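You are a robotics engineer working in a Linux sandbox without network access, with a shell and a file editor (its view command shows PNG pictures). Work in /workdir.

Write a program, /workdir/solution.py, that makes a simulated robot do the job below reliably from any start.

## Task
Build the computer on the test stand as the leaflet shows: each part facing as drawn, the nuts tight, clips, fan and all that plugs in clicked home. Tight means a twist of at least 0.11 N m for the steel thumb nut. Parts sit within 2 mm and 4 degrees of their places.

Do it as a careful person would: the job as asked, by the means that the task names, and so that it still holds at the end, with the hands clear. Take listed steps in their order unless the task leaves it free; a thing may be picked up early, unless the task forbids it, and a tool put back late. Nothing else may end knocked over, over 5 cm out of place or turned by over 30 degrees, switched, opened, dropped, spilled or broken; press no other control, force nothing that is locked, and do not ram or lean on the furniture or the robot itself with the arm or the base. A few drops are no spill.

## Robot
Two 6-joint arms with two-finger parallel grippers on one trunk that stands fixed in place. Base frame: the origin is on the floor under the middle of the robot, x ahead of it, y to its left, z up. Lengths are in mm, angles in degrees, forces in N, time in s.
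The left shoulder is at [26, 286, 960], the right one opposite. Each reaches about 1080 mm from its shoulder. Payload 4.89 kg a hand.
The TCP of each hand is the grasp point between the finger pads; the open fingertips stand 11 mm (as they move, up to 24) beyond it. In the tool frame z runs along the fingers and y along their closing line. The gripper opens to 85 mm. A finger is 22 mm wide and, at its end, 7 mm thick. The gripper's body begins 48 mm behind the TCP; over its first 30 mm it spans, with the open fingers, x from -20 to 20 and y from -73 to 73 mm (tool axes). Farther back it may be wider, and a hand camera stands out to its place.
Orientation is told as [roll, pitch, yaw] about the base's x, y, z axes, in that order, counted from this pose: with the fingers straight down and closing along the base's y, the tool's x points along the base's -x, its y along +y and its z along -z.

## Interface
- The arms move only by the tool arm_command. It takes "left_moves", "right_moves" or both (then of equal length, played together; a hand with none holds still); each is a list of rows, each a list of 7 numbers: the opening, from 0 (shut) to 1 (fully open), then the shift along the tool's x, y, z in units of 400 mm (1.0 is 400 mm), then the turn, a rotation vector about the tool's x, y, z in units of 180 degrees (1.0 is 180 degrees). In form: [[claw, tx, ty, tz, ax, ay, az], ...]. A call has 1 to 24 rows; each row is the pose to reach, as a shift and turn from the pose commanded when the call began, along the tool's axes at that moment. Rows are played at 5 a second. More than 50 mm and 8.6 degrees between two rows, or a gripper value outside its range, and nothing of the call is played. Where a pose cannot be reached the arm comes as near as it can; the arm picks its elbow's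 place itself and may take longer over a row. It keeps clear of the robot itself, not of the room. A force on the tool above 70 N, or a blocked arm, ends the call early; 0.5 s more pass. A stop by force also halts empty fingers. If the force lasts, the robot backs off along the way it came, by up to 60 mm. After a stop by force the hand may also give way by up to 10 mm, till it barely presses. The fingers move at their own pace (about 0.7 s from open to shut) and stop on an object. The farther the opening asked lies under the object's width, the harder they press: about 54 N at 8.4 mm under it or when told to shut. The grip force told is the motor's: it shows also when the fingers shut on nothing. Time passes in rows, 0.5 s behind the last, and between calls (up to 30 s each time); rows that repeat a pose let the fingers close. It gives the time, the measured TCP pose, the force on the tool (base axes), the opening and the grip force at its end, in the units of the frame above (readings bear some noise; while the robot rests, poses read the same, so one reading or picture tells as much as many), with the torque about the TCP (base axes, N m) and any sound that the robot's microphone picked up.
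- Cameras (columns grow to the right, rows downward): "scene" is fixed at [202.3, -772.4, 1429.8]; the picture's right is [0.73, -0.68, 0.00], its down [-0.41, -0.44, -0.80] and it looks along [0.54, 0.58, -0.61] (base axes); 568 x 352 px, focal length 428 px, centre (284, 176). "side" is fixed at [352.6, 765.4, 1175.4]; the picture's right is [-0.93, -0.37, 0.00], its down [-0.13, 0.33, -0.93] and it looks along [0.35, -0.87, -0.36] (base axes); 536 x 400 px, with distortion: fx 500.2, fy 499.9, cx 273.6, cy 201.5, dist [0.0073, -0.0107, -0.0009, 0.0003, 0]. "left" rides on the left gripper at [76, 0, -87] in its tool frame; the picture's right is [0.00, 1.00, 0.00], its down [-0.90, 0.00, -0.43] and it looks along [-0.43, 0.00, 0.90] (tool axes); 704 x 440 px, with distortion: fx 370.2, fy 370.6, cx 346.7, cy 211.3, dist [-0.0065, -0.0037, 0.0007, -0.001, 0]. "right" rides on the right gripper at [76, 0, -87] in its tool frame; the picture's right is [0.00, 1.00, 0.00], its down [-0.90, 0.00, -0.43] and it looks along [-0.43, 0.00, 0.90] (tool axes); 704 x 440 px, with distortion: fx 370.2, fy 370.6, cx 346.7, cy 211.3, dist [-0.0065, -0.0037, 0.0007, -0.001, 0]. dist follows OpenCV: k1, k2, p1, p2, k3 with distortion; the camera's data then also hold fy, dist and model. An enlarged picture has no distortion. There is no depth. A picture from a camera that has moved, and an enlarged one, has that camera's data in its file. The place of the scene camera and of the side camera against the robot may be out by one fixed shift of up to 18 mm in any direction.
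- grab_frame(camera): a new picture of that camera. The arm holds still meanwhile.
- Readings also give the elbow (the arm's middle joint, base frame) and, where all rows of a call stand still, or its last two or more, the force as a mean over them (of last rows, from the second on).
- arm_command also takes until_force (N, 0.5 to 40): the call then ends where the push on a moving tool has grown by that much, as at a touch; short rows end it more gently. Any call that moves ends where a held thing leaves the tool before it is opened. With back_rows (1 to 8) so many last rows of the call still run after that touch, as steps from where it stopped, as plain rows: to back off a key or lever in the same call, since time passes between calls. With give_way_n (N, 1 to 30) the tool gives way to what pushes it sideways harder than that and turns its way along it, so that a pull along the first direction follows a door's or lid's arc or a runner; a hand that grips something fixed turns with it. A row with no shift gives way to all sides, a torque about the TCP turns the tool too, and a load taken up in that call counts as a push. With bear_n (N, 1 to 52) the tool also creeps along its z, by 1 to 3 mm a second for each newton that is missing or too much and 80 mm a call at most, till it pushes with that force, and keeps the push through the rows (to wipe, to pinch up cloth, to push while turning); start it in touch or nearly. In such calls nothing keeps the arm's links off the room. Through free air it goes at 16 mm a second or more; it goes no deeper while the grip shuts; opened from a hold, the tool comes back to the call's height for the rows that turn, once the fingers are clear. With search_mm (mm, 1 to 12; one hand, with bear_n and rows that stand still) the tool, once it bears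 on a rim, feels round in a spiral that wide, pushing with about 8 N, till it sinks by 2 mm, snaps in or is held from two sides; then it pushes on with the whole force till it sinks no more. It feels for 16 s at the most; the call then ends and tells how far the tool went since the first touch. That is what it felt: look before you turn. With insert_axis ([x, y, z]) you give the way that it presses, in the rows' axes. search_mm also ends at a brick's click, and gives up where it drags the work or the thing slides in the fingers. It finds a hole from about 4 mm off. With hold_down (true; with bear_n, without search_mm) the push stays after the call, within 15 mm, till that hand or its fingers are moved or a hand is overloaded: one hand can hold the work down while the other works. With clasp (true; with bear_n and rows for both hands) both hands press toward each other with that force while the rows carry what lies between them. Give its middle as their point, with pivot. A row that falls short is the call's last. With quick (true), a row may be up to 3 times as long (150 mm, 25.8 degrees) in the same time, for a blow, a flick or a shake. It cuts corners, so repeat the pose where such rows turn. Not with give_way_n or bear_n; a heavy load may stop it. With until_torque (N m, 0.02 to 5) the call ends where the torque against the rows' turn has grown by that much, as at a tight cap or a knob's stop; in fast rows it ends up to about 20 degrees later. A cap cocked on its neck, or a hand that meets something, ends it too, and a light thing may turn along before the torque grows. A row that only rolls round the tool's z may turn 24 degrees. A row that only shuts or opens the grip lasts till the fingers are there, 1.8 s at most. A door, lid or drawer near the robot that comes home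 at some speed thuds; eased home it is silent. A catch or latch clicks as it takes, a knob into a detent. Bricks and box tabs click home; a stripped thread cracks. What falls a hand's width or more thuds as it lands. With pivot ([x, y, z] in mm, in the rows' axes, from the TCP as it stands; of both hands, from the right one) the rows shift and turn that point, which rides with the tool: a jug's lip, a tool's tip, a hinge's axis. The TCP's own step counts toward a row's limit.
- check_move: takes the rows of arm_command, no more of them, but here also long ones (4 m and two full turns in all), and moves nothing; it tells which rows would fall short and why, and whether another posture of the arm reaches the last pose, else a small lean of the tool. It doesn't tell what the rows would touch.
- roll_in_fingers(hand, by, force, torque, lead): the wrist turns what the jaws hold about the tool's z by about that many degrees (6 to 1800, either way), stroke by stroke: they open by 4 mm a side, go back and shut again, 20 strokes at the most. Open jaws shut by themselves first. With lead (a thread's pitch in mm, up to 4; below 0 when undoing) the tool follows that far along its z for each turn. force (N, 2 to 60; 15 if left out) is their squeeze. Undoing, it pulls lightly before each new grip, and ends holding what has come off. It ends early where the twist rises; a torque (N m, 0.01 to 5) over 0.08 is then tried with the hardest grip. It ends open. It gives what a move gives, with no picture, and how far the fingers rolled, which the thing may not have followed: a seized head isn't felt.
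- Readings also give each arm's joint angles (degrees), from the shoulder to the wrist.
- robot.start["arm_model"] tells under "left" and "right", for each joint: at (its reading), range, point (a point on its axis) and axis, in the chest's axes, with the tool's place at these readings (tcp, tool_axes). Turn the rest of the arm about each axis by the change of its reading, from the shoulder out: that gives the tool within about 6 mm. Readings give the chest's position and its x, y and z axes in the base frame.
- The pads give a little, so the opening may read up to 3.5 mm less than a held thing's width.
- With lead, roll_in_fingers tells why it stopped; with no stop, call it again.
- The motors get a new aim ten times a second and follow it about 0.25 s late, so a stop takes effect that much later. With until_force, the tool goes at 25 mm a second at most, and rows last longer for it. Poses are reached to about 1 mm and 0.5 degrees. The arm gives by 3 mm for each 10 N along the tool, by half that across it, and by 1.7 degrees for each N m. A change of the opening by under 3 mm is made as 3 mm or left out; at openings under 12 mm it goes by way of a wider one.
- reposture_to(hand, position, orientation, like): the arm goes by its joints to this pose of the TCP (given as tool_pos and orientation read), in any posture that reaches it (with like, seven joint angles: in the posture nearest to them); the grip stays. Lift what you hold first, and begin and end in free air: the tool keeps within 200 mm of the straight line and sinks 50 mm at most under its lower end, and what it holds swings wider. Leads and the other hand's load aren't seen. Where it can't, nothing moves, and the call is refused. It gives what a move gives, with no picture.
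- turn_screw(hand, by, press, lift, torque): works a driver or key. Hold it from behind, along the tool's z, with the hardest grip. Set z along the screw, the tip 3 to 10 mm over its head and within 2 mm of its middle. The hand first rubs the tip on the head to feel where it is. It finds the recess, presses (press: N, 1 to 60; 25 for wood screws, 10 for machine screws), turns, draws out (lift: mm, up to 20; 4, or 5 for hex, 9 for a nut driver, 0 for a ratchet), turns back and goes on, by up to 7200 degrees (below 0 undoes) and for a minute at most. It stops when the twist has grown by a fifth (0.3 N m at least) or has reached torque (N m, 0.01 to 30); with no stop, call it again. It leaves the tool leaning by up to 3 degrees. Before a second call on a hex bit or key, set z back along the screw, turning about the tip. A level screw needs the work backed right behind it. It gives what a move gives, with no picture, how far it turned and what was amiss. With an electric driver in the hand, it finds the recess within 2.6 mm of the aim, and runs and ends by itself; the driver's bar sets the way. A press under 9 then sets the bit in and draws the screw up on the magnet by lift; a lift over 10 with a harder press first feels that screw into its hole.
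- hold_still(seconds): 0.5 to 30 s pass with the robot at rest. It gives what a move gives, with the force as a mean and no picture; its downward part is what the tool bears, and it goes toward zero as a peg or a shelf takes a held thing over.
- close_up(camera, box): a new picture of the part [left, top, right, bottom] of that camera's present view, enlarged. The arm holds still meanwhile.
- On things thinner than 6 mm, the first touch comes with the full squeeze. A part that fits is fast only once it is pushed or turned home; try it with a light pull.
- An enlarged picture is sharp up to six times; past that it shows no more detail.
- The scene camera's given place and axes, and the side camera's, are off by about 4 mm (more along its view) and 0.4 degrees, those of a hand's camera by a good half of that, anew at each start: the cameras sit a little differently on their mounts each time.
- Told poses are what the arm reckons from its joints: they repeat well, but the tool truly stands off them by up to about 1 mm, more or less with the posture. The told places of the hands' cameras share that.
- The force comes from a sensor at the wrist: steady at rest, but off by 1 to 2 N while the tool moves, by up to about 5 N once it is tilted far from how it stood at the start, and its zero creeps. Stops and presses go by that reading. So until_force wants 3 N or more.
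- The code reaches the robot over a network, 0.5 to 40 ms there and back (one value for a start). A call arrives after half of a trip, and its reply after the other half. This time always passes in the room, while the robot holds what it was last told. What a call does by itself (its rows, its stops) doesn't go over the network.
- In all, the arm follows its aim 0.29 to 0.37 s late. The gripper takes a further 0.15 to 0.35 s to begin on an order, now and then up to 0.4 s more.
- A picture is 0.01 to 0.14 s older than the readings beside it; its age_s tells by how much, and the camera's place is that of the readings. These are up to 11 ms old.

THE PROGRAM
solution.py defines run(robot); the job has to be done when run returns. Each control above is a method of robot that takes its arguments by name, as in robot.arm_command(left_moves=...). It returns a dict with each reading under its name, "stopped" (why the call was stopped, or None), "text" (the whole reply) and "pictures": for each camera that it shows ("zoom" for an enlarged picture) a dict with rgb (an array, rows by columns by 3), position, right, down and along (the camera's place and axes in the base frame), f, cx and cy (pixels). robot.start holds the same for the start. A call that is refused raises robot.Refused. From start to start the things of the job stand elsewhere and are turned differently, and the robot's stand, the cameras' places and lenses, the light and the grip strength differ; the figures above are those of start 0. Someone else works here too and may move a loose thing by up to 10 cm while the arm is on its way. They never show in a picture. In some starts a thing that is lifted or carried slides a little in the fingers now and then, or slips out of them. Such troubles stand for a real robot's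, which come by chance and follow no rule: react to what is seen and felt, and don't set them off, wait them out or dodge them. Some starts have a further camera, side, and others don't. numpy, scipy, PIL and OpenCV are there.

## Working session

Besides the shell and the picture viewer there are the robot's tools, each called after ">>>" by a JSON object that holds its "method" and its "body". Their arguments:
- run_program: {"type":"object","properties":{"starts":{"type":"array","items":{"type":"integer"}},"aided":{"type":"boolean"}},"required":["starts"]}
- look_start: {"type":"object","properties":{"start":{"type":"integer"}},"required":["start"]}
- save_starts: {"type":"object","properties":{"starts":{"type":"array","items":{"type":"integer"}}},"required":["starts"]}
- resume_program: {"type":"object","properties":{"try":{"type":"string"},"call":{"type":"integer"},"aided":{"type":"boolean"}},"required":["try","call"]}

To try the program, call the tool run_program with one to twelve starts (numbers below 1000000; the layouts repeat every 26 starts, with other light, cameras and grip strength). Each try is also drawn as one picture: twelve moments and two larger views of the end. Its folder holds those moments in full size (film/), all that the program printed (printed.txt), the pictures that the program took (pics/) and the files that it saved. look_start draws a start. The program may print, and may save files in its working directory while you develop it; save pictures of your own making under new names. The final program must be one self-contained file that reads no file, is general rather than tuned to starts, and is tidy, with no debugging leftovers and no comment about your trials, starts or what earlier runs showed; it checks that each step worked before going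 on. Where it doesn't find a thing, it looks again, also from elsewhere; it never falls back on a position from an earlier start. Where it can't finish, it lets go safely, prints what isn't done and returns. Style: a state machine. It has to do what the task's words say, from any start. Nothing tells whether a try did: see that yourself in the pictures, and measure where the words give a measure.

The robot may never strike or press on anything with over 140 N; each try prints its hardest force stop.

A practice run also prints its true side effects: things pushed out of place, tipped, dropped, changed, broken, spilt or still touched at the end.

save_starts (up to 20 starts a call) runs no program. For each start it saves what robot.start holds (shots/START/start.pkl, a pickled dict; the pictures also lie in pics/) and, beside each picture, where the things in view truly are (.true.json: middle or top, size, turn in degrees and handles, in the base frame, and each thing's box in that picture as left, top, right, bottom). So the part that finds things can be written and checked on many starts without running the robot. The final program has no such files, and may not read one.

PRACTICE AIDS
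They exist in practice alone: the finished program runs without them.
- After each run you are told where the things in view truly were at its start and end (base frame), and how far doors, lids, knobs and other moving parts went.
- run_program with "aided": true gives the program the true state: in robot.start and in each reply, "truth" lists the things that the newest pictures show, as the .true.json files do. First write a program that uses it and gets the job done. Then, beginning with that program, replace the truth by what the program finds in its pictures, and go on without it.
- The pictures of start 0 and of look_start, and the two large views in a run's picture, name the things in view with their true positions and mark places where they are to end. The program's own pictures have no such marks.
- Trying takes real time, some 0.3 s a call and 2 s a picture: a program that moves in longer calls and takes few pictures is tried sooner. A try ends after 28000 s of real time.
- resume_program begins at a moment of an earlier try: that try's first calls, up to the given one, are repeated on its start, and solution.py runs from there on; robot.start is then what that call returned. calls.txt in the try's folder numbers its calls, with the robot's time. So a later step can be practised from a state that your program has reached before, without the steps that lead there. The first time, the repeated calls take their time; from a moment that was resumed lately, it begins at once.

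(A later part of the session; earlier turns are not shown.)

```bash
cd /workdir && cat src/m_plan.py src/n_crew.py
```

```text
# ----------------------------------------------------------------------------
# Planning: which hand takes a part, how, and by what way it comes to its seat.
# ----------------------------------------------------------------------------

MOST_TILT = 66.0
FINGER_GAP, BODY_GAP = 0.8, 4.0
HOVER = 5.0
AWKWARD = 26.0
NUT_WIDTH = 16.0
TURNS = Rotation.random(900, random_state=1).as_matrix()


class Site:
    """Poses at which one hand may take a part or let it go, with what each grasp costs at each of them.

    Reach is worked out for all grasps at once, room only for those that come into question.
    """

    def __init__(self, arm, grasps, poses, obstacles, floor, lift):
        self.arm, self.grasps, self.obstacles = arm, grasps, obstacles
        self.tools = poses @ grasps.tools[:, None]
        x, y, z, height = np.moveaxis(self.tools[..., 2, :], -1, 0)
        widths = grasps.widths[:, None]
        lowest = height + z * fingertip_reach(widths) - 11 * np.abs(x) - (widths / 2 + 9) * np.abs(y)
        tilts = np.degrees(np.arccos(np.clip(-z, -1, 1)))
        usable = (tilts < MOST_TILT) & (lowest > floor + FINGER_GAP)
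        tools = self.tools[usable]
        ease = np.min([arm.kinematics.ease(t) for t in (tools, shifted(tools, EZ * lift), backed(tools, min(lift, APPROACH)))], 0)
        self.costs = np.full(tilts.shape, np.inf)
        self.costs[usable] = np.where(ease > JOINT_MARGIN, (tilts[usable] / 25) ** 2 + 12 / np.maximum(ease, 1), np.inf)
        self.checked = np.zeros(len(tilts), bool)

    def check(self, rows):
        """Add what lack of room costs these grasps."""
        rows = rows[~self.checked[rows]]
        self.checked[rows] = True
        for width in np.unique(self.grasps.widths[rows]):
            alike = rows[self.grasps.widths[rows] == width]
            row, column = np.nonzero(np.isfinite(self.costs[alike]))
            if len(row):
                self.costs[alike[row], column] += self._room_costs(self.tools[alike[row], column], width)

    def _room_costs(self, tools, width):
        costs = np.full(len(tools), np.inf)
        narrow = Boxes.at(finger_spans(width + 4, width), tools).gaps(self.obstacles, 3)
        fits = narrow > FINGER_GAP
        if fits.any():
            tools, roomy = tools[fits], min(width + 13, FULL_OPENING)
            wide = Boxes.at(finger_spans(roomy), tools).gaps(self.obstacles, 1)
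            body = Boxes.joined([Boxes.at(body_spans(roomy), tools), link_boxes(self.arm.kinematics, self.arm.kinematics.solve(tools))])
            body = body.gaps(self.obstacles, 12)
            costs[fits] = np.where(body > BODY_GAP, 4 / narrow[fits] + 1.5 * (wide < 0.5) + 12 / np.maximum(body, 1), np.inf)
        return costs

    def tool(self, row):
        return self.tools[row, self.costs[row].argmin()]


def cheapest_grasps(sites, count=1, limit=np.inf):
    """The cheapest grasps that fit at all the sites, one of each group, as (cost, row)."""
    grasps, checked = sites[0].grasps, np.zeros(len(sites[0].checked), bool)
    chunk = max(24, 240 // max(site.costs.shape[1] for site in sites))
    while True:
        totals = grasps.costs + sum(site.costs.min(1) for site in sites)
        order = np.argsort(totals)[:np.sum(totals < limit)]
        sure = order[checked[order]]
        leaders = sure[np.sort(np.unique(grasps.groups[sure], return_index=True)[1])][:count]
        bound = totals[leaders[-1]] if len(leaders) == count else limit
        rows = order[~checked[order] & (totals[order] + 2.3 * len(sites) < bound)][:chunk]
        if not len(rows):
            return [(totals[row], row) for row in leaders]
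        checked[rows] = True
        for site in sites:
            site.check(rows)
            rows = rows[np.isfinite(site.costs[rows].min(1))]


class Way:
    """A hand's way to a part: the tool's pose there, the grasp it gets, and what all that follows costs."""

    def __init__(self, cost, arm, tool, grasp):
        self.cost, self.arm, self.tool, self.grasp = cost, arm, tool, grasp


def cheapest(ways):
    return min((way for way in ways if way), key=lambda way: way.cost, default=None)


class Planner:
    """Finds ways in a scene."""

    def __init__(self, scene, arms):
        self.scene, self.arms = scene, arms

    def other(self, arm):
        return self.arms[arm is self.arms[0]]

    def pick_site(self, arm, thing, placed=None):
        """Each grasp's cost at a thing where it lies, or at another place; what failed on it before costs more."""
        poses = thing.kind.equals(thing.pose if placed is None else placed)
        site = Site(arm, thing.kind.grasps, poses, self.scene.obstacles([thing]), self.scene.level, 35)
        for tool in thing.failed_grasps:
            shift, turn = distance(site.tools, tool)
            site.costs += 4 * np.exp(-(shift / 8) ** 2 - (turn / 25) ** 2)
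        return site

    def seat_site(self, arm, thing, seat, grasps):
        return Site(arm, grasps, seat @ thing.kind.symmetries, self.scene.obstacles([thing]), seat[2, 3] - 45, thing.kind.entry + HOVER + 8)

    @staticmethod
    def _way(cost, site, row, thing):
        return Way(cost, site.arm, site.tool(row), Grasp(thing, inverse(site.grasps.tools[row]), site.grasps.widths[row]))

    def _direct(self, picks, seats, thing):
        best = None
        for pick in sorted(picks, key=lambda site: site.costs.min()):
            for cost, row in cheapest_grasps([pick, seats[pick.arm]], limit=best.cost if best else np.inf):
                best = self._way(cost, pick, row, thing)
        return best

    def way_aside(self, thing):
        """The best way to take a thing up in order to lay it on a free spot."""
        picks = [self.pick_site(arm, thing) for arm in self.arms]
        ways = [self._way(cost, site, row, thing) for site in picks for cost, row in cheapest_grasps([site], 10)]
        return next((way for way in sorted(ways, key=lambda way: way.cost) if self.way_down(way.arm, way.grasp, way.tool @ way.grasp.hold)), None)

    def way_to_seat(self, thing, seat):
        """The best way to take a thing up so that it reaches its seat, directly or by way of the other hand."""
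        picks = [self.pick_site(arm, thing) for arm in self.arms]
        seats = {arm: self.seat_site(arm, thing, seat, thing.kind.grasps) for arm in self.arms}
        best = self._direct(picks, seats, thing)
        if thing.kind is BOARD or (best and best.cost < AWKWARD):
            return best
        for pick in picks:
            givers = cheapest_grasps([pick], 40)
            takers = self._takers(seats[self.other(pick.arm)], thing) if givers else []
            for cost, row in givers:
                if not takers or (best and cost + takers[0][0] + 4 > best.cost):
                    break
                way = self._way(cost, pick, row, thing)
                meeting = self._handover(pick.arm, way.grasp, takers, best.cost - cost if best else np.inf)
                if meeting:
                    way.cost += meeting.cost
                    best = cheapest([best, way])
        return best

    def way_in(self, arm, grasp, seat):
        """The tool's pose at the seat for a grasp that is had already."""
        site = self.seat_site(arm, grasp.thing, seat, Grasps.single(inverse(grasp.hold), grasp.width))
        return cheapest(Way(cost, arm, site.tool(0), grasp) for cost, _ in cheapest_grasps([site]))

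    def way_down(self, arm, grasp, lain, seat=None):
        """The tool's pose at a free spot where a held thing will lie as it has lain, and from which it best gets to a seat."""
        thing = grasp.thing
        spots, costs = self.scene.free_spots(thing, thing.kind.side_up(lain), [user.kinematics.base for user in self.arms])
        if not len(spots):
            return None
        site = Site(arm, Grasps.single(inverse(grasp.hold), grasp.width), spots, self.scene.obstacles([thing]), self.scene.level - 2, 35)
        site.check(np.arange(1))
        costs = (site.costs[0] + costs).reshape(-1, SPOT_YAWS)
        best = costs.argmin(0) * SPOT_YAWS + np.arange(SPOT_YAWS)
        ways = [Way(costs.flat[k], arm, site.tools[0, k], grasp) for k in best if np.isfinite(costs.flat[k])]
        if seat is not None:
            seats = {user: self.seat_site(user, thing, seat, thing.kind.grasps) for user in self.arms}
            for way in ways:
                onward = self._direct([self.pick_site(user, thing, way.tool @ grasp.hold) for user in self.arms], seats, thing)
                way.cost += min(onward.cost, 60) if onward else 60
        return cheapest(ways)

    def way_over(self, giver, seat):
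        """The other hand's way to take over what the giver holds; its tool pose fixes where the two meet."""
        thing = giver.grasp.thing
        return self._handover(giver, giver.grasp, self._takers(self.seat_site(self.other(giver), thing, seat, thing.kind.grasps), thing))

    @staticmethod
    def _takers(site, thing):
        """Grasps that fit at a seat, as (cost, tool in the thing's frame, width), the cheapest first."""
        return [(cost, like @ site.grasps.tools[row], site.grasps.widths[row])
                for cost, row in cheapest_grasps([site], 240 // len(thing.kind.symmetries)) for like in thing.kind.symmetries]

    def _handover(self, giver, grasp, takers, limit=np.inf):
        if not takers:
            return None
        costs, tools, widths = map(np.array, zip(*takers))
        opened = min(grasp.width + 14, FULL_OPENING)
        giving = Boxes.at(finger_spans(opened, grasp.width) + body_spans(opened), inverse(grasp.hold))
        for width in np.unique(widths):
            alike = widths == width
            gaps = Boxes.at(finger_spans(width + 14, width) + body_spans(width + 14), tools[alike]).gaps(giving, 12)
            costs[alike] += np.where(gaps > 3, 16 / np.maximum(gaps, 1), np.inf)
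        for k in np.argsort(costs)[:4]:
            if costs[k] + 3 < limit:
                taking = Grasp(grasp.thing, inverse(tools[k]), widths[k])
                for cost, meeting in self._meeting(giver, grasp, taking):
                    return Way(costs[k] + cost, self.other(giver), meeting @ tools[k], taking)
        return None

    def _meeting(self, giver, giving, taking):
        """Yields (cost, pose of the thing) for places over the bench at which both hands can hold it."""
        taker, shape = self.other(giver), giving.thing.kind.shape
        hands = ((giver, inverse(giving.hold)), (taker, inverse(taking.hold)))
        tilts = np.array([angle_between(TURNS @ tool[:3, 2], -EZ) for _, tool in hands])
        turns = np.argsort(tilts.max(0))[:160]
        places, place_costs = self.scene.meeting_places()
        poses = pose(places[:, None] - TURNS[turns] @ shape.centre, TURNS[turns]).reshape(-1, 4, 4)
        ease = np.min([arm.kinematics.ease(backed(poses @ tool, way)) for arm, tool in hands for way in (0, APPROACH + 10)], 0)
        costs = (place_costs[:, None] + (tilts.max(0)[turns] / 50) ** 2).ravel() + 25 / np.maximum(ease, 1)
        usable = np.flatnonzero(ease > 8)
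        usable = usable[np.argsort(costs[usable])][:60]
        if not len(usable):
            return
        obstacles = self.scene.obstacles([giving.thing])
        postures = [arm.kinematics.solve(poses[usable] @ tool) for arm, tool in hands]
        gaps = np.minimum(giver.boxes(postures[0], giving.width + 14, giving).gaps(obstacles, 25),
                          taker.boxes(postures[1], taking.width + 14).gaps(obstacles, 25))
        for k in np.flatnonzero(gaps > 20):
            links = [link_boxes(arm.kinematics, q[k:k + 1]) for (arm, _), q in zip(hands, postures)]
            if min(links[0].gaps(taker.boxes(postures[1][k], 40), 25)[0], links[1].gaps(giver.boxes(postures[0][k], 40), 25)[0]) > 20:
                yield costs[usable[k]], poses[usable[k]]

    def _leaning_site(self, arm, thing, point, width, leans, sides, heights, count):
        """A site for fingertips over a point of a fitted thing, leaning and shifted along their width, at many yaws."""
        tools, costs = [], []
        for lean, side, height in itertools.product(leans, sides, heights):
            turn = rot(EY, lean) @ FINGERS_DOWN
            tips = vec(side + 5 * turn[0, 2], 0, height + 11 * abs(turn[2, 0]))
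            tools.append(pose(tips - turn[:, 2] * fingertip_reach(width), turn))
            costs.append((side / 4) ** 2 + height / 2 + (lean / 20) ** 2)
        rows = np.arange(len(tools))
        grasps = Grasps(np.array(tools), np.full(len(rows), width), np.array(costs), rows)
        site = Site(arm, grasps, pose(point, yaws(count)), self.scene.obstacles([thing]), point[2] - 1, 14)
        for chunk in np.array_split(rows, math.ceil(len(rows) / 5)):
            site.check(chunk)
        return site

    def way_to_press(self, thing):
        """The best pose of shut fingers on the top of a thing that sits in its seat."""
        top = apply(thing.pose, EZ * thing.kind.shape.high[2])
        sites = [self._leaning_site(arm, thing, top, 0.0, range(-30, 31, 5), [0], [0], 24) for arm in self.arms]
        return cheapest(Way(cost, site.arm, site.tool(row), None) for site in sites for cost, row in cheapest_grasps([site]))

    def strokes(self, arm, nut):
        """The best arc over which a hand can turn a nut on its stud: (cost, tool at the arc's start, degrees)."""
        arcs = []
        for choices in (([0], [0], [2]), (range(-30, 31, 5), (-6, -3, 0, 3, 6), (2, 4.5))):
            site = self._leaning_site(arm, nut, nut.pose[:3, 3], NUT_WIDTH, *choices, 72)
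            for stroke in (30, 45, 90, 135, 180, 270):
                worst = np.max([np.roll(site.costs, k, 1) for k in range(stroke // 5 + 1)], 0) + site.grasps.costs[:, None]
                arcs.append((worst.min() + 300 / stroke, site.tools.reshape(-1, 4, 4)[worst.argmin()], stroke))
            if min(arc[0] for arc in arcs) < 12:
                break
        return min(arcs, key=lambda arc: arc[0])


# ----------------------------------------------------------------------------
# Both arms in the scene: getting about and looking.
# ----------------------------------------------------------------------------

# Changes to a wished view's tilt, azimuth and range, the smallest first.
WISH_CHANGES = sorted(itertools.product((0, 14, -14, 27, 40), (0, 20, -20, 40, -40, 65, -65, 95, -95), (0, 70, 160, 300)),
                      key=lambda change: abs(change[0]) / 14 + abs(change[1]) / 30 + change[2] / 70)
SURVEY_PLACES = [(x, y) for k, x in enumerate(range(-450, 451, 150)) for y in (-175, -5, 165)[::1 - 2 * (k % 2)]
                 if y < 100 or abs(x) > 160]
SIGHT_RADIUS = 125.0
VIEW_GAP, VIEW_HEIGHT = 18.0, 48.0


def look_for_stand(arms, swings):
    """Draw both arms back and find the stand from high above.  Gives its rough pose, or None."""
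    def swing(arm, angle):
        arm.arrive(arm.kinematics.forward(postures_between(arm.kinematics, arm.posture, home_posture(angle))), FULL_OPENING)

    views = []
    for arm in arms:
        swing(arm, HOME_SWING)
    for arm in arms:
        own = []
        for angle in swings:
            swing(arm, angle)
            own.append(arm.look())
        swing(arm, HOME_SWING)
        arm.gain[:] = 1.25 * bench_gain(own)
        views += own
    return find_stand(views)


class Lookout:
    """Moves the arms through free air, one at a time, and finds things with their cameras."""

    def __init__(self, arms, scene):
        self.arms, self.scene, self.planner = arms, scene, Planner(scene, arms)
        self.other = self.planner.other

    def nearest_arm(self, point):
        return min(self.arms, key=lambda arm: length(arm.kinematics.base - point) + 1e4 * bool(arm.grasp))

    def _in_the_way(self, arm):
        other = self.other(arm)
        return Boxes.joined([self.scene.obstacles(), other.boxes(other.posture, other.opening, other.grasp)])

    def _fly(self, arm, goal, opening):
        rows = find_route(arm, goal, arm.opening if opening is None else opening, self._in_the_way(arm), self.scene.level)
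        if rows:
            later = arm.asked if opening is None else opening
            arm.arrive(rows, np.where(np.arange(len(rows)) < len(rows) // 2, min(arm.asked, later), later))
        return bool(rows)

    def park(self, arm):
        """Send an empty hand home."""
        home = arm.kinematics.forward(home_posture())
        if not arm.grasp and distance(arm.aim, home)[0] > 20:
            self._fly(arm, home, FULL_OPENING)

    def travel(self, arm, goal, opening=None):
        """Bring a hand to a pose, with the other arm out of its way."""
        self.park(self.other(arm))
        if not self._fly(arm, goal, opening):
            raise Trouble(f"there is no clear way for the {arm.name} arm")

    def observe(self, arm, point, half, wish, targets=None, but=None):
        """A picture of a point from as near a wished (tilt, azimuth, range) as reach and a clear sight allow, or None."""
        other = self.other(arm)
        self.park(other)
        eyes = [eye_at(point, *vec(*wish) + change) for change in WISH_CHANGES if wish[0] + change[0] < 72]
        screens = Boxes.joined([other.boxes(other.posture, other.opening)]
                               + [thing.boxes() for thing in self.scene.things if thing is not but and not thing.held])
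        obstacles = Boxes.joined([self._in_the_way(arm), Boxes.at([(*BENCH_AREA, (0, VIEW_HEIGHT - VIEW_GAP))], self.scene.stand.pose)])

        @functools.cache
        def hidden(k):
            return np.mean(sight_lines(eyes[k], [point] if targets is None else targets).gaps(screens, 1) < 0)

        def roomy_viewpoints():
            for least, most in ((-1, 0.15), (0.15, 0.6), (0.6, 1)):
                for k, eye in enumerate(eyes):
                    tools = viewpoints(arm, eye, point)[:8] if least < hidden(k) <= most else []
                    if len(tools):
                        yield from tools[arm.boxes(arm.kinematics.solve(tools), FULL_OPENING).gaps(obstacles, VIEW_GAP) >= VIEW_GAP][:2]

        for tool in itertools.islice(roomy_viewpoints(), 10):
            if self._fly(arm, tool, FULL_OPENING):
                return arm.look(point, half)
        return None

    def calibrate_cameras(self):
        """Find each camera's mount and colour balance, and with them the exact poses of stand and leaflet."""
        stand, found = self.scene.stand, []
        for arm in self.arms:
            self.park(self.other(arm))
            pad_views = []
            for opening in (70, 25):
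                arm.set_opening(opening)
                pad_views.append(arm.look(apply(arm.pose, 5 * EZ), max(22, 0.42 * opening)))
            middle = stand.pose[:3, 3] + 10 * EZ
            toward = heading(arm.kinematics.base - middle)
            views = [self.observe(arm, middle, None, (32, toward + turn, 300), but=stand) for turn in (-65, 0, 65)]
            views = [view for view in views if view]
            if not views:
                raise Trouble(f"the {arm.name} camera cannot get a view of the stand")
            arm.gain[:] = bench_gain(views, stand.pose)
            for view in views:
                view.gain = arm.gain
            rough = fit_shape(STAND.shape, stand.pose, views, 30, finest=4).pose
            found.append((calibrate(arm, pad_views, views, rough, (8, 5, 3, 2, 1.2, 0.8)), views))
        ranges = [np.mean([length(view.position - middle) for view in views]) for _, views in found]
        mean = blend(found[0][0], found[1][0], ranges[0] ** 4 / (ranges[0] ** 4 + ranges[1] ** 4))
        stand.pose = pose(mean[:3, 3], rot(EZ, heading(mean[:3, 0])))
        self.scene.fit_leaflet(found[0][1] + found[1][1])

    def sweep(self, places, tilt, turn, range_mm):
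        """Pictures of places, from a side that is turned from the robot's, as sights for Scene.discover."""
        sights = []
        for place in sorted(places, key=lambda place: self.nearest_arm(place).name):
            arm = self.nearest_arm(place)
            view = self.observe(arm, place, None, (tilt, heading(arm.kinematics.base - place) + turn, range_mm), [place + 45 * EZ])
            if view:
                sights.append((view, place, SIGHT_RADIUS * range_mm / 255))
        return sights

    def survey(self, tilt, turn, shift):
        """Sights of the whole bench."""
        return self.sweep(apply(self.scene.stand.pose, [(x + shift, y, 6) for x, y in SURVEY_PLACES]), tilt, turn, 255)

    def close_views(self, thing):
        """Two enlarged pictures of a thing; a lying clip is seen from one of its ends."""
        arm, shape = self.nearest_arm(thing.centre), thing.kind.shape
        toward = arm.kinematics.base - thing.centre
        tilt, azimuth, apart = 28, heading(toward), 55
        if thing.kind is CLIP and abs(thing.pose[2, 2]) < 0.7:
            tilt, azimuth, apart = 45, heading(thing.pose[:3, 2] * np.sign(thing.pose[:3, 2] @ toward)), 28
        corners = apply(thing.pose, shape.corners)
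        targets = 0.8 * corners[np.argsort(corners[:, 2])[4:]] + 0.2 * thing.centre + 3 * EZ
        views = [self.observe(arm, thing.centre, shape.radius + 30, (tilt, azimuth + turn, 190 + 0.6 * shape.radius), targets, thing)
                 for turn in (-apart, apart)]
        return [view for view in views if view]

    def locate(self, thing):
        """Find a loose thing exactly, and its near neighbours.  Tells whether it is there."""
        views = self.close_views(thing)
        if not views or not self.scene.relocate(thing, views):
            return False
        for other in self.scene.near(thing.centre, thing.kind.shape.radius + 15, thing):
            if other.loose and not other.exact and other.boxes().gaps(thing.boxes(), 22)[0] < 22 and len(best_views(views, other.centre)) > 1:
                self.scene.relocate(other, views)
        return True

    def register(self, view, base, point, held=()):
        """Correct a view's place by the stand or the board as it shows round a point.  Gives the correction."""
        radius = 75 if base.kind is BOARD else 200
        others = list(held) + [thing.body for thing in self.scene.near(point, radius, base) if thing.kind.grips]
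        seen = fit_shape(base.kind.shape, base.pose, [view], 3, (base.pose, stiffness(1.5, 0.4)), others, (point, radius)).pose
        correction = base.pose @ inverse(seen)
        view.camera, view.blockers = correction @ view.camera, [(shape, correction @ placed) for shape, placed in view.blockers]
        return correction
```

```bash
cd /workdir && cat src/j_arm.py src/k_travel.py src/f_clear.py; cat exp/wrap.py tools/ck.py
```

```text
# ----------------------------------------------------------------------------
# One arm with its hand and camera.
# ----------------------------------------------------------------------------

FULL_OPENING = 85.0
JOINT_MARGIN = 3.0
ROWS_A_CALL = 24
APPROACH = 40.0


class Trouble(Exception):
    """A step did not work; the state machine looks again and tries anew."""


def camera_pose(picture):
    axes = np.column_stack([picture["right"], picture["down"], picture["along"]])
    return pose(picture["position"], Rotation.from_matrix(axes).as_matrix())


class Grasp:
    """How a hand holds a thing: the thing's pose in the tool's frame, and the width between the pads."""

    def __init__(self, thing, hold, width):
        self.thing, self.hold, self.width = thing, hold, width


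class Arm:
    """Keeps the commanded pose (aim), the last readings, the camera's calibration and the hand's grasp."""

    def __init__(self, robot, name):
        start = robot.start
        self.robot, self.name = robot, name
        self.kinematics = Kinematics(start["arm_model"][name], pose(start["chest position"], np.array(start["chest axes"]).T))
        self._read(start)
        self.aim, self.asked = self.pose, min(self.opening, FULL_OPENING)
        picture = start["pictures"][name]
        self.told_mount = self.mount = inverse(self.pose) @ camera_pose(picture)
        self.focal, self.centre = picture["f"], vec(picture["cx"], picture["cy"])
        self.size = vec(*picture["rgb"].shape[1::-1])
        self.gain = np.ones(3, np.float32)
        self.grasp = None
        self.snaps = 0

    def _read(self, reply):
        angles = Rotation.from_euler("xyz", reply[self.name + "_orientation"], degrees=True)
        self.pose = pose(reply[self.name + "_tool_pos"], angles.as_matrix() @ FINGERS_DOWN)
        self.force = vec(*reply[self.name + "_ft_force"])
        self.opening = reply[self.name + "_opening"]

    @property
    def posture(self):
        return self.kinematics.solve(self.aim)

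    @property
    def held_pose(self):
        return self.pose @ self.grasp.hold

    def reaches(self, tools):
        return self.kinematics.ease(tools) >= JOINT_MARGIN

    def boxes(self, postures, opening, grasp=None):
        """Boxes round arm, hand and what a grasp holds, tagged by posture."""
        postures = np.reshape(postures, (-1, 6))
        tools = self.kinematics.forward(postures)
        groups = [link_boxes(self.kinematics, postures), Boxes.at(finger_spans(opening) + body_spans(opening), tools)]
        return Boxes.joined(groups + ([Boxes.at(grasp.thing.kind.shape.hull, tools @ grasp.hold)] if grasp else []))

    def fingers(self):
        """The fingers as they stand, as bodies that may hide things."""
        return [(pad_shape(self.opening), self.pose), (finger_shape(self.opening), self.pose)]

    def hand(self):
        """The same with knuckles and palm, as the other camera sees them."""
        return self.fingers() + [(Shape([box(*spans, FINGER_GREY) for spans in body_spans(self.opening)[:3]]), self.pose)]

    def play(self, poses, openings=None, **options):
        """Go through poses, one a row, with one opening for all or one for each.  Gives the reason of a stop."""
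        openings = np.clip(np.broadcast_to(self.asked if openings is None else openings, len(poses)), 0, FULL_OPENING)
        for first in range(0, len(poses), ROWS_A_CALL):
            piece = slice(first, first + ROWS_A_CALL)
            steps = inverse(self.aim) @ np.array(poses[piece])
            turns = Rotation.from_matrix(steps[:, :3, :3]).as_rotvec(degrees=True)
            rows = np.column_stack([openings[piece] / FULL_OPENING, steps[:, :3, 3] / 400, turns / 180])
            reply = self.robot.arm_command(**{self.name + "_moves": rows.tolist()}, **options)
            self._read(reply)
            self.asked = float(openings[piece][-1])
            self.snaps += "snap" in reply["text"] or "click" in reply["text"]
            if reply["stopped"]:
                self.aim = self.pose
                return reply["stopped"]
            last = poses[piece][-1]
            self.aim = pose(last[:3, 3], rot_from_vector(rot_vector(last)))
        return None

    def follow(self, poses, openings=None):
        """Go through poses where nothing should stop the arm."""
        stop = self.play(poses, openings)
        if stop:
            raise Trouble(f"the {self.name} arm was stopped: {stop}")

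    def arrive(self, poses, openings=None):
        """Go through poses in free air and come to rest at the last."""
        openings = np.broadcast_to(self.asked if openings is None else openings, len(poses))
        self.follow(list(poses) + [poses[-1]] * 2, np.r_[openings, openings[-1], openings[-1]])
        shift, turn = distance(self.pose, self.aim)
        if shift > 0.75 or turn > 0.45:
            self.aim = self.pose
        if shift > 6 or turn > 4:
            raise Trouble(f"the {self.name} arm fell short")

    def go(self, goal, step=15.0, opening=None):
        """Go straight to a pose."""
        self.arrive(line_of_poses(self.aim, goal, step, 6), opening)

    def settle(self, goal):
        """Go straight to a pose, as exactly as the arm's steps allow."""
        for _ in range(3):
            self.go(goal, 10)
            if self.aim is not self.pose:
                break

    def feel(self, goal, force, step=4.0):
        """Go straight toward a pose until the push has grown by a force.  Tells whether it touched."""
        return self.play(line_of_poses(self.aim, goal, step, 2) + [goal], until_force=force) is not None

    def set_opening(self, opening):
        self.follow([self.aim] * 4, opening)

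    def grips(self, width):
        """Whether the fingers stand as they would on a thing of that width."""
        return width - 5 < self.opening < width + 2.5

    def let_go(self, opening):
        """Open the fingers and draw them back."""
        if self.grasp:
            thing = self.grasp.thing
            thing.pose, thing.held, thing.exact, self.grasp = self.held_pose, False, False, None
        self.set_opening(opening)
        self.draw_back(-self.aim[:3, 2], APPROACH)

    def draw_back(self, way, most):
        """Go along a direction by up to so many mm, as far as the arm reaches."""
        steps = shifted(self.aim, way * np.arange(1.0, most + 1)[:, None])
        reached = np.logical_and.accumulate(self.kinematics.ease(steps) > 1)
        if reached.any():
            goal = steps[reached][-1]
            first = blend(self.aim, goal, 0.1)
            self.follow([first] + line_of_poses(first, goal, 8, 6) + [goal] * 2)

    def bearing(self, tool, point, force):
        """The aim with which the arm, giving as it does, stays at a pose while it bears on a point with a force."""
        along = tool[:3, 2]
        torque = np.cross(point - tool[:3, 3], force) / 1000
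        return pose(tool[:3, 3] + 0.15 * (force + along * (force @ along)), rot_from_vector(1.7 * torque) @ tool[:3, :3])

    def look(self, point=None, half=None):
        """An undistorted picture: the whole view, or enlarged to about half (mm) above and below a point."""
        low, extent = vec(0, 0), self.size
        if half is not None:
            local = apply(inverse(self.pose @ self.mount), point)
            depth = max(local[2], 30.0)
            extent = self.size * float(np.clip(2 * self.focal * half / depth / self.size[1], 1 / 6, 1))
            low = np.clip(self.centre + self.focal * local[:2] / depth - extent / 2, 0, self.size - extent)
        corners = [int(round(v)) for v in (*low, *(low + extent))]
        picture = self.robot.close_up(camera=self.name, box=corners)["pictures"]["zoom"]
        self.pose = camera_pose(picture) @ inverse(self.told_mount)
        view = View(picture["rgb"], picture["f"], (picture["cx"], picture["cy"]), self.pose @ self.mount, self.gain)
        view.tool, view.blockers = self.pose, self.fingers()
        return view


# ----------------------------------------------------------------------------
# Travel through free air.
# ----------------------------------------------------------------------------

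TRAVEL_GAP = 12.0
CRUISE_HEIGHT = 62.0
HOME_SWING = -20.0

# Routes to try: the height over the cruise's, how far the hand backs off at either end, and whether it goes by its home.
ROUTES = ([(height, (0, 0), False) for height in (0, 18, 36, 60, 100)]
          + [(height, retreats, False) for height in (18, 100) for retreats in ((0, 70), (70, 0), (70, 70), (150, 0), (0, 150))]
          + [(height, retreats, by_home) for by_home in (False, True) for height in (160, 250, 60) for retreats in ((0, 0), (70, 70))])


def home_posture(swing=HOME_SWING):
    """Drawn back and high, with the camera on the bench; swing turns the arm inward."""
    return vec(swing, -20, 100, 92, 90, 0)


def postures_between(kinematics, start, goal, step=40.0):
    """Postures from start (left out) to goal, so close together that each is one row."""
    count = max(1, math.ceil(np.abs(goal - start).max() / 12))
    while True:
        postures = np.linspace(start, goal, count + 1)
        tools = kinematics.forward(postures)
        shifts, turns = distance(tools[:-1], tools[1:])
        excess = max(shifts.max() / step, turns.max() / 8)
        if excess <= 1:
            return postures[1:]
        count = math.ceil(count * excess)


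def climb(arm, tool, retreat, height):
    """Postures from a tool pose back along the fingers, then upward and as near the shoulder as reach demands; or None."""
    back = unit((arm.kinematics.base - tool[:3, 3]) * (1, 1, 0))
    first = backed(tool, np.linspace(0, retreat, math.ceil(retreat / 25) + 1)[:, None])
    height = max(height - (first[-1, 2, 3] - tool[2, 3]), 0)
    shares = np.linspace(0, 1, math.ceil(height / 25) + 1)[1:, None]
    for pull in (0, 0.2, 0.5, 1.0):
        postures = arm.kinematics.solve(np.concatenate([first, shifted(first[-1], height * (shares * EZ + shares ** 2 * pull * back))]))
        if np.all(arm.kinematics.margin(postures[1:]) > 1):
            return postures
    return None


def find_route(arm, goal, opening, obstacles, level):
    """The lowest clear route to a tool pose, as rows of tool poses, or None.

    But for short hops the hand first rises over all that may lie unseen on the bench.
    """
    kinematics, tools = arm.kinematics, np.array([arm.aim, goal])
    ends = kinematics.solve(tools)
    if np.isnan(ends).any() or kinematics.margin(ends[1]) < 1:
        return None
    boxes = arm.boxes(ends, opening, arm.grasp)
    end_gaps = boxes.gaps(obstacles, TRAVEL_GAP)
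    if end_gaps[1] < 0.3:
        return None
    lowest = np.array([(boxes.centres - boxes.extents)[boxes.tags == k, 2].min() for k in (0, 1)]) - level
    shift, turn = distance(*tools)
    home = home_posture(ends[:, 0].mean()) + vec(0, 12, 0, 0, 0, ends[:, 5].mean())
    tried = set()
    for cruise, retreats, by_home in [(-np.inf, (0, 0), False)] * int(shift < 70 and turn < 20) + ROUTES:
        heights = np.maximum(CRUISE_HEIGHT + cruise - lowest, 0)
        if (*heights, retreats, by_home) in tried:
            continue
        tried.add((*heights, retreats, by_home))
        up, down = (climb(arm, *end) for end in zip(tools, retreats, heights))
        if up is None or down is None:
            continue
        stops = [up[-1]] + [home] * by_home + [down[-1]]
        across = [postures_between(kinematics, a, b) for a, b in zip(stops, stops[1:])]
        path = np.vstack([up, up[-1:], *across, down[::-1]])
        fine = np.vstack([path, (path[1:] + path[:-1]) / 2])
        rows = kinematics.forward(fine)
        needed = np.min([gap - 1 + 0.2 * np.maximum(distance(rows, tool)[0] - 50, 0) for gap, tool in zip(end_gaps, tools)], axis=0)
        shifts, turns = distance(rows[:len(path) - 1], rows[1:len(path)])
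        if shifts.max() < 49 and turns.max() < 8.5 and np.all(
                arm.boxes(fine, opening, arm.grasp).gaps(obstacles, TRAVEL_GAP) >= np.minimum(needed, TRAVEL_GAP)):
            return list(rows[1:len(path)])
    return None


def sight_lines(eye, points):
    """Thin boxes from an eye to just short of each point, tagged by point."""
    spans = np.asarray(points) - eye
    halves = np.column_stack([np.full((len(spans), 2), 0.5), length(spans) / 2 - 3])
    return Boxes(eye + unit(spans) * halves[:, 2:], frame_zy(spans, vec(0.6, 0.8, 0)), halves, np.arange(len(spans)))


def eye_at(point, tilt, azimuth, range_mm):
    return point + range_mm * (EZ * math.cos(math.radians(tilt)) + direction(azimuth) * math.sin(math.radians(tilt)))


def viewpoints(arm, eye, point):
    """Tool poses with the camera at an eye and a point just above its fingers in the picture, the handiest first."""
    cameras = pose(eye, frame_zy(point - eye, direction(np.arange(0, 360, 15)) + 1e-3 * EZ) @ rot(EX, -7))
    tools = cameras @ inverse(arm.mount)
    postures = arm.kinematics.solve(tools)
    costs = (0.3 * np.abs(postures - arm.posture).max(1) + np.abs(postures[:, 4] - 90) + 0.2 * np.abs(postures[:, 5])
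             + angle_between(tools[:, :3, 2], -EZ))
    usable = np.flatnonzero(arm.kinematics.margin(postures) >= JOINT_MARGIN)
    return tools[usable[np.argsort(costs[usable])]]


# ----------------------------------------------------------------------------
# Keeping clear: oriented boxes and the gaps between them.
# ----------------------------------------------------------------------------

class Boxes:
    """Oriented boxes; tags tell what each belongs to."""

    def __init__(self, centres, axes, halves, tags):
        self.centres, self.axes, self.halves, self.tags = centres, axes, halves, tags
        self.extents = np.einsum("nij,nj->ni", np.abs(axes), halves)

    @staticmethod
    def at(spans, poses, tag=None):
        """Boxes given as x, y and z spans, at each of the poses; tagged with the pose's number by default."""
        spans, poses = np.asarray(spans, float), np.reshape(poses, (-1, 4, 4))
        centres = np.einsum("pij,nj->pni", poses[:, :3, :3], spans.mean(2)) + poses[:, None, :3, 3]
        tags = np.repeat(np.arange(len(poses)) if tag is None else [tag] * len(poses), len(spans))
        return Boxes(centres.reshape(-1, 3), np.repeat(poses[:, :3, :3], len(spans), 0),
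                     np.tile(np.abs(spans[:, :, 1] - spans[:, :, 0]) / 2, (len(poses), 1)), tags)

    @staticmethod
    def joined(groups):
        return Boxes(*(np.concatenate([getattr(g, name) for g in groups]) for name in ("centres", "axes", "halves", "tags")))

    def near_pairs(self, other, within):
        """The pairs that may be nearer than within: own indices, the other's, and their gaps (below 0 in overlap)."""
        low, high = self.centres - self.extents - within, self.centres + self.extents + within
        other_low, other_high = other.centres - other.extents, other.centres + other.extents
        around = np.flatnonzero(np.all((other_high > low.min(0)) & (other_low < high.max(0)), axis=1))
        near = np.ones((len(low), len(around)), bool)
        for k in range(3):
            near &= (other_high[around, k] > low[:, k, None]) & (other_low[around, k] < high[:, k, None])
        i, j = np.nonzero(near)
        j = around[j]
        turn = self.axes[i].transpose(0, 2, 1) @ other.axes[j]
        shift = np.einsum("pki,pk->pi", self.axes[i], other.centres[j] - self.centres[i])
        a, b, size = self.halves[i], other.halves[j], np.abs(turn)
        on_own = np.abs(shift) - a - np.einsum("pij,pj->pi", size, b)
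        on_other = np.abs(np.einsum("pij,pi->pj", turn, shift)) - b - np.einsum("pij,pi->pj", size, a)
        one, two = [1, 2, 0], [2, 0, 1]
        on_edges = (np.abs(shift[:, two, None] * turn[:, one] - shift[:, one, None] * turn[:, two])
                    - a[:, one, None] * size[:, two] - a[:, two, None] * size[:, one]
                    - b[:, None, one] * size[:, :, two] - b[:, None, two] * size[:, :, one])
        sine = np.sqrt(np.maximum(1 - turn ** 2, 0))
        on_edges = np.where(sine > 0.02, on_edges / np.maximum(sine, 0.02), -1e9).reshape(-1, 9)
        return i, j, np.hstack([on_own, on_other, on_edges]).max(1)

    def gaps(self, other, within):
        """For each of the own tags 0, 1, ... the smallest gap to the other boxes, or within if that is less."""
        smallest = np.full(self.tags.max() + 1, float(within))
        i, _, gap = self.near_pairs(other, within)
        np.minimum.at(smallest, self.tags[i], gap)
        return smallest


def finger_spans(opening, squeezed=None):
    """Boxes round the fingers in the tool's frame; with squeezed, round all they sweep on shutting that far."""
    inner = (opening if squeezed is None else squeezed) / 2
    face, tip = opening / 2, fingertip_reach(2 * inner)
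    spans = []
    for sign in (-1, 1):
        spans += [((-11, 11), (sign * inner, sign * (face + 7)), (tip - 39, tip)),
                  ((-7.5, 7.5), (sign * (inner + 6), sign * (face + 13.2)), (tip - 41, tip - 6.3))]
    return spans


def body_spans(opening):
    """Boxes round the rest of the hand: knuckles, palm, housing, sensor box, camera, its stalk, and the wrist."""
    tip, knuckle, link = fingertip_reach(opening), 47 + 0.36 * opening, 66 + 0.13 * opening
    spans = [((-16, 16), (sign * opening / 2, sign * knuckle), (tip - 58, tip - 39)) for sign in (-1, 1)]
    return spans + [((-21, 21), (-link, link), (-96, tip - 58)), ((-38, 38), (-42, 42), (-165, -96)),
                    ((-57, -30), (-20, 20), (-122, -82)), ((60, 102), (-16, 16), (-117, -82)),
                    ((37, 70), (-8, 8), (-128, -100)), ((-41, 41), (-41, 41), (-295, -165))]


def link_boxes(kinematics, postures):
    """Boxes round upper arm, forearm and the two wrist links, tagged by posture."""
    elbow, first, second, third, inward = kinematics.chain(postures)[1]
    starts = np.concatenate([kinematics.base + 138 * inward, elbow, first, second])
    ends = np.concatenate([elbow + 138 * inward, first, second, third])
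    radii = np.repeat([65.0, 52.0, 46.0, 46.0], len(postures))
    return Boxes((starts + ends) / 2, frame_zy(ends - starts, np.concatenate([inward, inward, third - second, inward])),
                 np.column_stack([radii, radii, length(ends - starts) / 2 + radii + 8]), np.tile(np.arange(len(postures)), 4))
import pickle,time,re,sys,os,traceback,io,resource,builtins
import warnings; warnings.simplefilter('ignore')
np.set_printoptions(suppress=True,linewidth=200,precision=1)
class D: log=None; n=0; t=0; shots=0; job=None; truth=[]; out='.'; stop_step=99; stop_call=10**9; draw=True
KINDS={k.name:k for k in PARTS+FIXTURES+[STAND,PEDESTAL,LEAFLET]}
def L(*a): builtins.print(f'[{D.n}]',*a,file=D.log or sys.stdout,flush=True)
def print(*a): L('>>',*a)
def eul(T): return np.round(Rotation.from_matrix(T[:3,:3]).as_euler('xyz',degrees=True),1)
def show(T): return f'{np.round(T[:3,3],1)}{eul(T)}'
def loc(T): return show(inverse(D.job.scene.stand.pose)@T)
class Halt(BaseException): pass
class Rec:
    def __init__(s,robot): s.r=robot; s.start=robot.start; s.Refused=robot.Refused; s.f=open('replies.pkl','wb')
    def __getattr__(s,name):
        f=getattr(s.r,name)
        def call(**k):
            try: rep=f(**k)
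            except s.Refused as e: L('REFUSED',name,e); pickle.dump((-1,name,str(e)),s.f); raise
            D.n+=1; D.t=rep.get('t',D.t); D.truth=rep.get('truth',D.truth)
            r=dict(rep,pictures={c:dict(p,rgb=cv2.imencode('.png',p['rgb'],[16,1])[1]) for c,p in rep['pictures'].items()} if name=='close_up' else {})
            pickle.dump((D.n,name,r),s.f); s.f.flush()
            if rep.get('stopped') and not ('until_force' in k or 'until_torque' in k) or rep.get('stopped') and 'asked' not in rep['stopped']: L('STOP',rep['stopped'][:200])
            for l in rep['text'].splitlines():
                if not re.match(r't:|left_|right_|chest|stopped|truth|picture|zoom|(left|right) joints|[\d.]+ times',l): L('TXT',l[:160])
            if 'pictures' in rep and name!='close_up' and rep['pictures']: L('extra pictures',list(rep['pictures']))
            return rep
        return call
def overlay(view,bodies,gamma=0.75):
    im=(255*np.clip((view.rgb*view.gain)[:,:,::-1]/255.,0,1)**gamma).astype(np.uint8)
    for k,(sh,T) in enumerate(bodies):
        s=EdgeSamples(sh,T,view,0.3,[b for j,b in enumerate(bodies) if j!=k],budget=1000)
        if not s.count: continue
        for p,g in zip(s.pixels,s.agreement(1.5)):
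            x,y=int(round(p[0])),int(round(p[1]))
            if 0<=y<im.shape[0] and 0<=x<im.shape[1]: im[y,x]=(0,255,0) if g>0.25 else (0,0,255)
    return im
def shot(tag,views,bodies=()):
    if not D.draw: return
    os.makedirs(D.out+'/o',exist_ok=True); D.shots+=1
    cv2.imwrite(f'{D.out}/o/{D.n:04d}_{D.shots%100:02d}_{tag.replace(" ","_")}.jpg',np.hstack([cv2.resize(overlay(v,list(bodies)),(704,440)) for v in views]),[1,88])
def hook(cls,name,after=None,before=None):
    raw=cls.__dict__[name] if isinstance(cls,type) else cls[name]; static=isinstance(raw,staticmethod); f=raw.__func__ if static else raw
    def g(*a,**k):
        x=before(*a,**k) if before else None
        r=f(*a,**k)
        if after: after(r,x,*a,**k)
        return r
    if isinstance(cls,type): setattr(cls,name,staticmethod(g) if static else g)
    else: cls[name]=g
def wtxt(w): return 'NONE' if w is None else f"{w.arm.name[0]}{w.cost:.0f}/t{angle_between(w.tool[:3,2],-EZ):.0f}"+(f"/w{w.grasp.width:.0f} in part {show(inverse(w.grasp.hold))}" if w.grasp else '')
def true_err(thing):
    c=[t for t in D.truth if thing.kind.name.split()[-1] in t['name'] and 'centre' in t]
    return np.round(min((thing.centre-t['centre'] for t in c),key=length),1) if c else ''
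def a_reloc(r,x,sc,thing,views):
    L('  relocate',thing.kind.name,r,f'{thing.score:.2f}',loc(thing.pose),'moved',np.round(thing.centre-x,1),'err',true_err(thing)); shot('loc_'+thing.kind.name,views,[thing.body])
hook(Scene,'relocate',a_reloc,lambda sc,t,v:t.centre)
def a_disc(r,x,sc,sights,kinds,*a):
    L('  discovered',[(t.kind.name,round(float(t.score),2),np.round(sc.local(t.centre)).astype(int).tolist()) for t in sc.things if t not in x],'missing',[k.name for k in PARTS if sc.missing(k)])
    if len(sights)<4 and sights: shot('search',[s[0] for s in sights],[t.body for t in sc.things if t not in x])
hook(Scene,'discover',a_disc,lambda sc,*a:list(sc.things))
hook(Scene,'fit_leaflet',lambda r,x,sc,v:L('  stand',show(sc.stand.pose),'leaflet',loc(sc.leaflet.pose)))
hook(globals(),'calibrate',lambda r,x,arm,p,s,*a:L('  calib',arm.name,len(s),show(inverse(arm.told_mount)@arm.mount),'stand',show(r),'gain',np.round(arm.gain*100)))
def a_held(r,x,tool,grasp,views,others):
    L('  held',len(views),f'{r[0]:.2f}','change in tool',np.r_[(inverse(tool)@r[1])[:3,3]-grasp.hold[:3,3]],rot_vector(inverse(tool)@r[1]@inverse(grasp.hold))); shot('held_'+grasp.thing.kind.name,views,[(grasp.thing.kind.shape,r[1])]+list(others))
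hook(Crew,'_fit_held',a_held)
hook(Lookout,'register',lambda r,x,c,view,base,point,held=():L('  register',np.round(apply(r,point)-point,1),rot_vector(r)))
hook(Lookout,'observe',lambda r,x,c,arm,*a,**k:r or L('  NO VIEW',arm.name))
def b_bear(arm,goal,point,forces,most): L('  touch at',arm.pose[:3,3]-goal[:3,3],'F',arm.force); D.bear=goal
def a_bear(r,x,arm,goal,*a): L('  left',round(float(r),1),'F',arm.force); D.bear=None
hook(Crew,'_bear',a_bear,b_bear); D.bear=None
def a_play(r,x,arm,poses,openings=None,**k):
    if D.bear is not None: L('    at',arm.pose[:3,3]-D.bear[:3,3],rot_vector(arm.pose@inverse(D.bear)),'F',arm.force)
    if 'until_force' in k: L('  feel',k,bool(r),arm.pose[:3,3]-poses[-1][:3,3],'F',arm.force)
    if 'until_torque' in k: D.strokes=getattr(D,'strokes',0)+1
    if 'until_torque' in k and (r or k['until_torque']>.2): L('  stroke',D.strokes,k,bool(r),'short',round(float(distance(arm.pose,poses[-1])[1])),'op',arm.opening); D.strokes=0
hook(Arm,'play',a_play)
hook(Arm,'grips',lambda r,x,arm,w:r and w==15 or L('  grips',r,arm.opening,round(w,1)))
hook(Arm,'settle',lambda r,x,arm,g:L('  settle',arm.pose[:3,3]-g[:3,3],rot_vector(arm.pose@inverse(g))))
hook(Arm,'look',lambda r,x,arm,*a:setattr(D,'view',r))
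def a_seat(r,x,c,thing,base,arm=None): L('  seat error',np.round(r,1)); shot('seat_'+thing.kind.name,[D.view],[thing.body,base.body])
hook(Crew,'seat_error',a_seat)
def b_close(c,arm,tool,width):
    w=D.job.way; L('  pregrasp',np.round(tool[:3,3]-w.tool[:3,3],1),'open',round(arm.asked,1)); shot('pre_'+w.grasp.thing.kind.name,[D.view],[(w.grasp.thing.kind.shape,tool@w.grasp.hold)])
hook(Crew,'_close_in',None,b_close)
for _n in('way_to_seat','way_aside','way_over','way_to_press'): hook(Planner,_n,lambda r,x,*a,_n=_n:L('  '+_n,wtxt(r),f'{time.process_time()-x:.1f}s'),lambda *a:time.process_time())
hook(Planner,'strokes',lambda r,x,p,arm,nut:L('  strokes',arm.name,round(r[0],1),r[2],'tilt',round(float(angle_between(r[1][:3,2],-EZ)))))
class Pk(pickle.Pickler):
    def persistent_id(s,o):
        if isinstance(o,Kind): return 'K'+o.name
        if o is D.job.robot: return 'R'
        if isinstance(o,type) and o.__module__==Job.__module__: return 'C'+o.__name__
    def reducer_override(s,o):
        if type(o).__module__==Job.__module__ and not isinstance(o,type) and hasattr(o,'__dict__') and type(o).__name__!='function': return object.__new__,(type(o),),o.__dict__
        return NotImplemented
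def loader(f,robot):
    class U(pickle.Unpickler):
        def persistent_load(s,p): return robot if p=='R' else KINDS[p[1:]] if p[0]=='K' else globals()[p[1:]]
    return U(open(f,'rb')).load()
def b_state(name):
    def b(job):
        D.job=job; L(name.upper(),job.thing.kind.name if job.thing else '',f'step {job.step} t={D.t:.0f} cpu={time.process_time():.0f}',wtxt(job.way) if name in('insert','put_down') else '')
        if name in('choose','carry','tighten','locate') and D.out=='.':
            os.makedirs('ck',exist_ok=True); Pk(open(f'ck/{D.n:04d}_{name}.pkl','wb')).dump((job,name,D.n))
        if job.step>=D.stop_step or D.n>=D.stop_call: raise Halt()
    return b
for _s in State:
    if _s is not State.DONE: hook(Job,_s.name.lower(),None,b_state(_s.name.lower()))
def run(robot):
    D.log=open('log.txt','w'); t0=time.time(); cfg={}
    if os.path.exists('/workdir/cfg.py'): exec(open('/workdir/cfg.py').read(),cfg)
    D.stop_step=cfg.get('stop_step',99); robot=Rec(robot)
    try:
        if cfg.get('resume') and robot.start['t']>0:
            job,name,D.n=loader('/workdir/runs/'+cfg['resume'],robot); D.job=job; job.run(State[name.upper()])
        else:
            pickle.dump(robot.start,open('start.pkl','wb')); D.job=Job(robot); D.job.run()
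    except Halt: pass
    except Exception: L(traceback.format_exc()); builtins.print(traceback.format_exc()[-500:])
    builtins.print(f'step {D.job.step} calls {D.n} t {D.t:.0f} real {time.time()-t0:.0f} cpu {time.process_time():.0f} mem {resource.getrusage(0).ru_maxrss//1024}')
"""loads the current sources + wrap; ck(run,call) gives the job at the last checkpoint <= call with a replaying robot"""
import glob,re,sys,os,pickle
W='/workdir/'
for f in sorted(glob.glob(W+'src/*.py'))+[W+'exp/wrap.py']: exec(compile(open(f).read(),f,'exec'))
sys.path.insert(0,W+'tools')
from mont import mont
print=builtins.print
def rundir(run): return W+'runs/'+run if '_' in str(run) else sorted(glob.glob(W+f'runs/*_start{run}'))[-1]
class Replay:
    class Refused(Exception): pass
    def __init__(s,d,n):
        s.R=[]; f=open(d+'/replies.pkl','rb')
        try:
            while 1:
                r=pickle.load(f)
                if r[0]>n or (r[0]<0 and s.R): s.R.append(r)
        except (EOFError,pickle.UnpicklingError): pass
        if os.path.exists(d+'/start.pkl'): s.start=pickle.load(open(d+'/start.pkl','rb'))
    def __getattr__(s,name):
        def call(**k):
            if not s.R or s.R[0][1]!=name: L('replay ends at',name); raise Halt()
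            n,_,r=s.R.pop(0)
            if n<0: raise s.Refused(r)
            D.n=n; D.truth=r.get('truth',D.truth); D.t=r.get('t',D.t)
            return dict(r,pictures={c:dict(p,rgb=cv2.imdecode(p['rgb'],1)) for c,p in r['pictures'].items()})
        return call
def ck(run,call=10**6,name=''):
    d=rundir(run); D.out='/tmp'; F=[f for f in sorted(glob.glob(d+f'/ck/*{name}.pkl')) if int(os.path.basename(f)[:4])<=call]
    if not F:
        D.job=Job(Replay(d,0)); D.n=0; return D.job,State.CALIBRATE
    F=sorted(F,key=os.path.getmtime); n=int(os.path.basename(F[-1])[:4]); job,name,D.n=loader(F[-1],Replay(d,n)); D.job=job
    return job,State[name.upper()]
def replay(run,call,until,name=''):
    job,st=ck(run,call,name); D.stop_call=until
    try: job.run(st)
    except Halt: pass
    return job
if sys.argv[0].endswith('ck.py'): replay(sys.argv[1],int(sys.argv[2]),int(sys.argv[3]))
```

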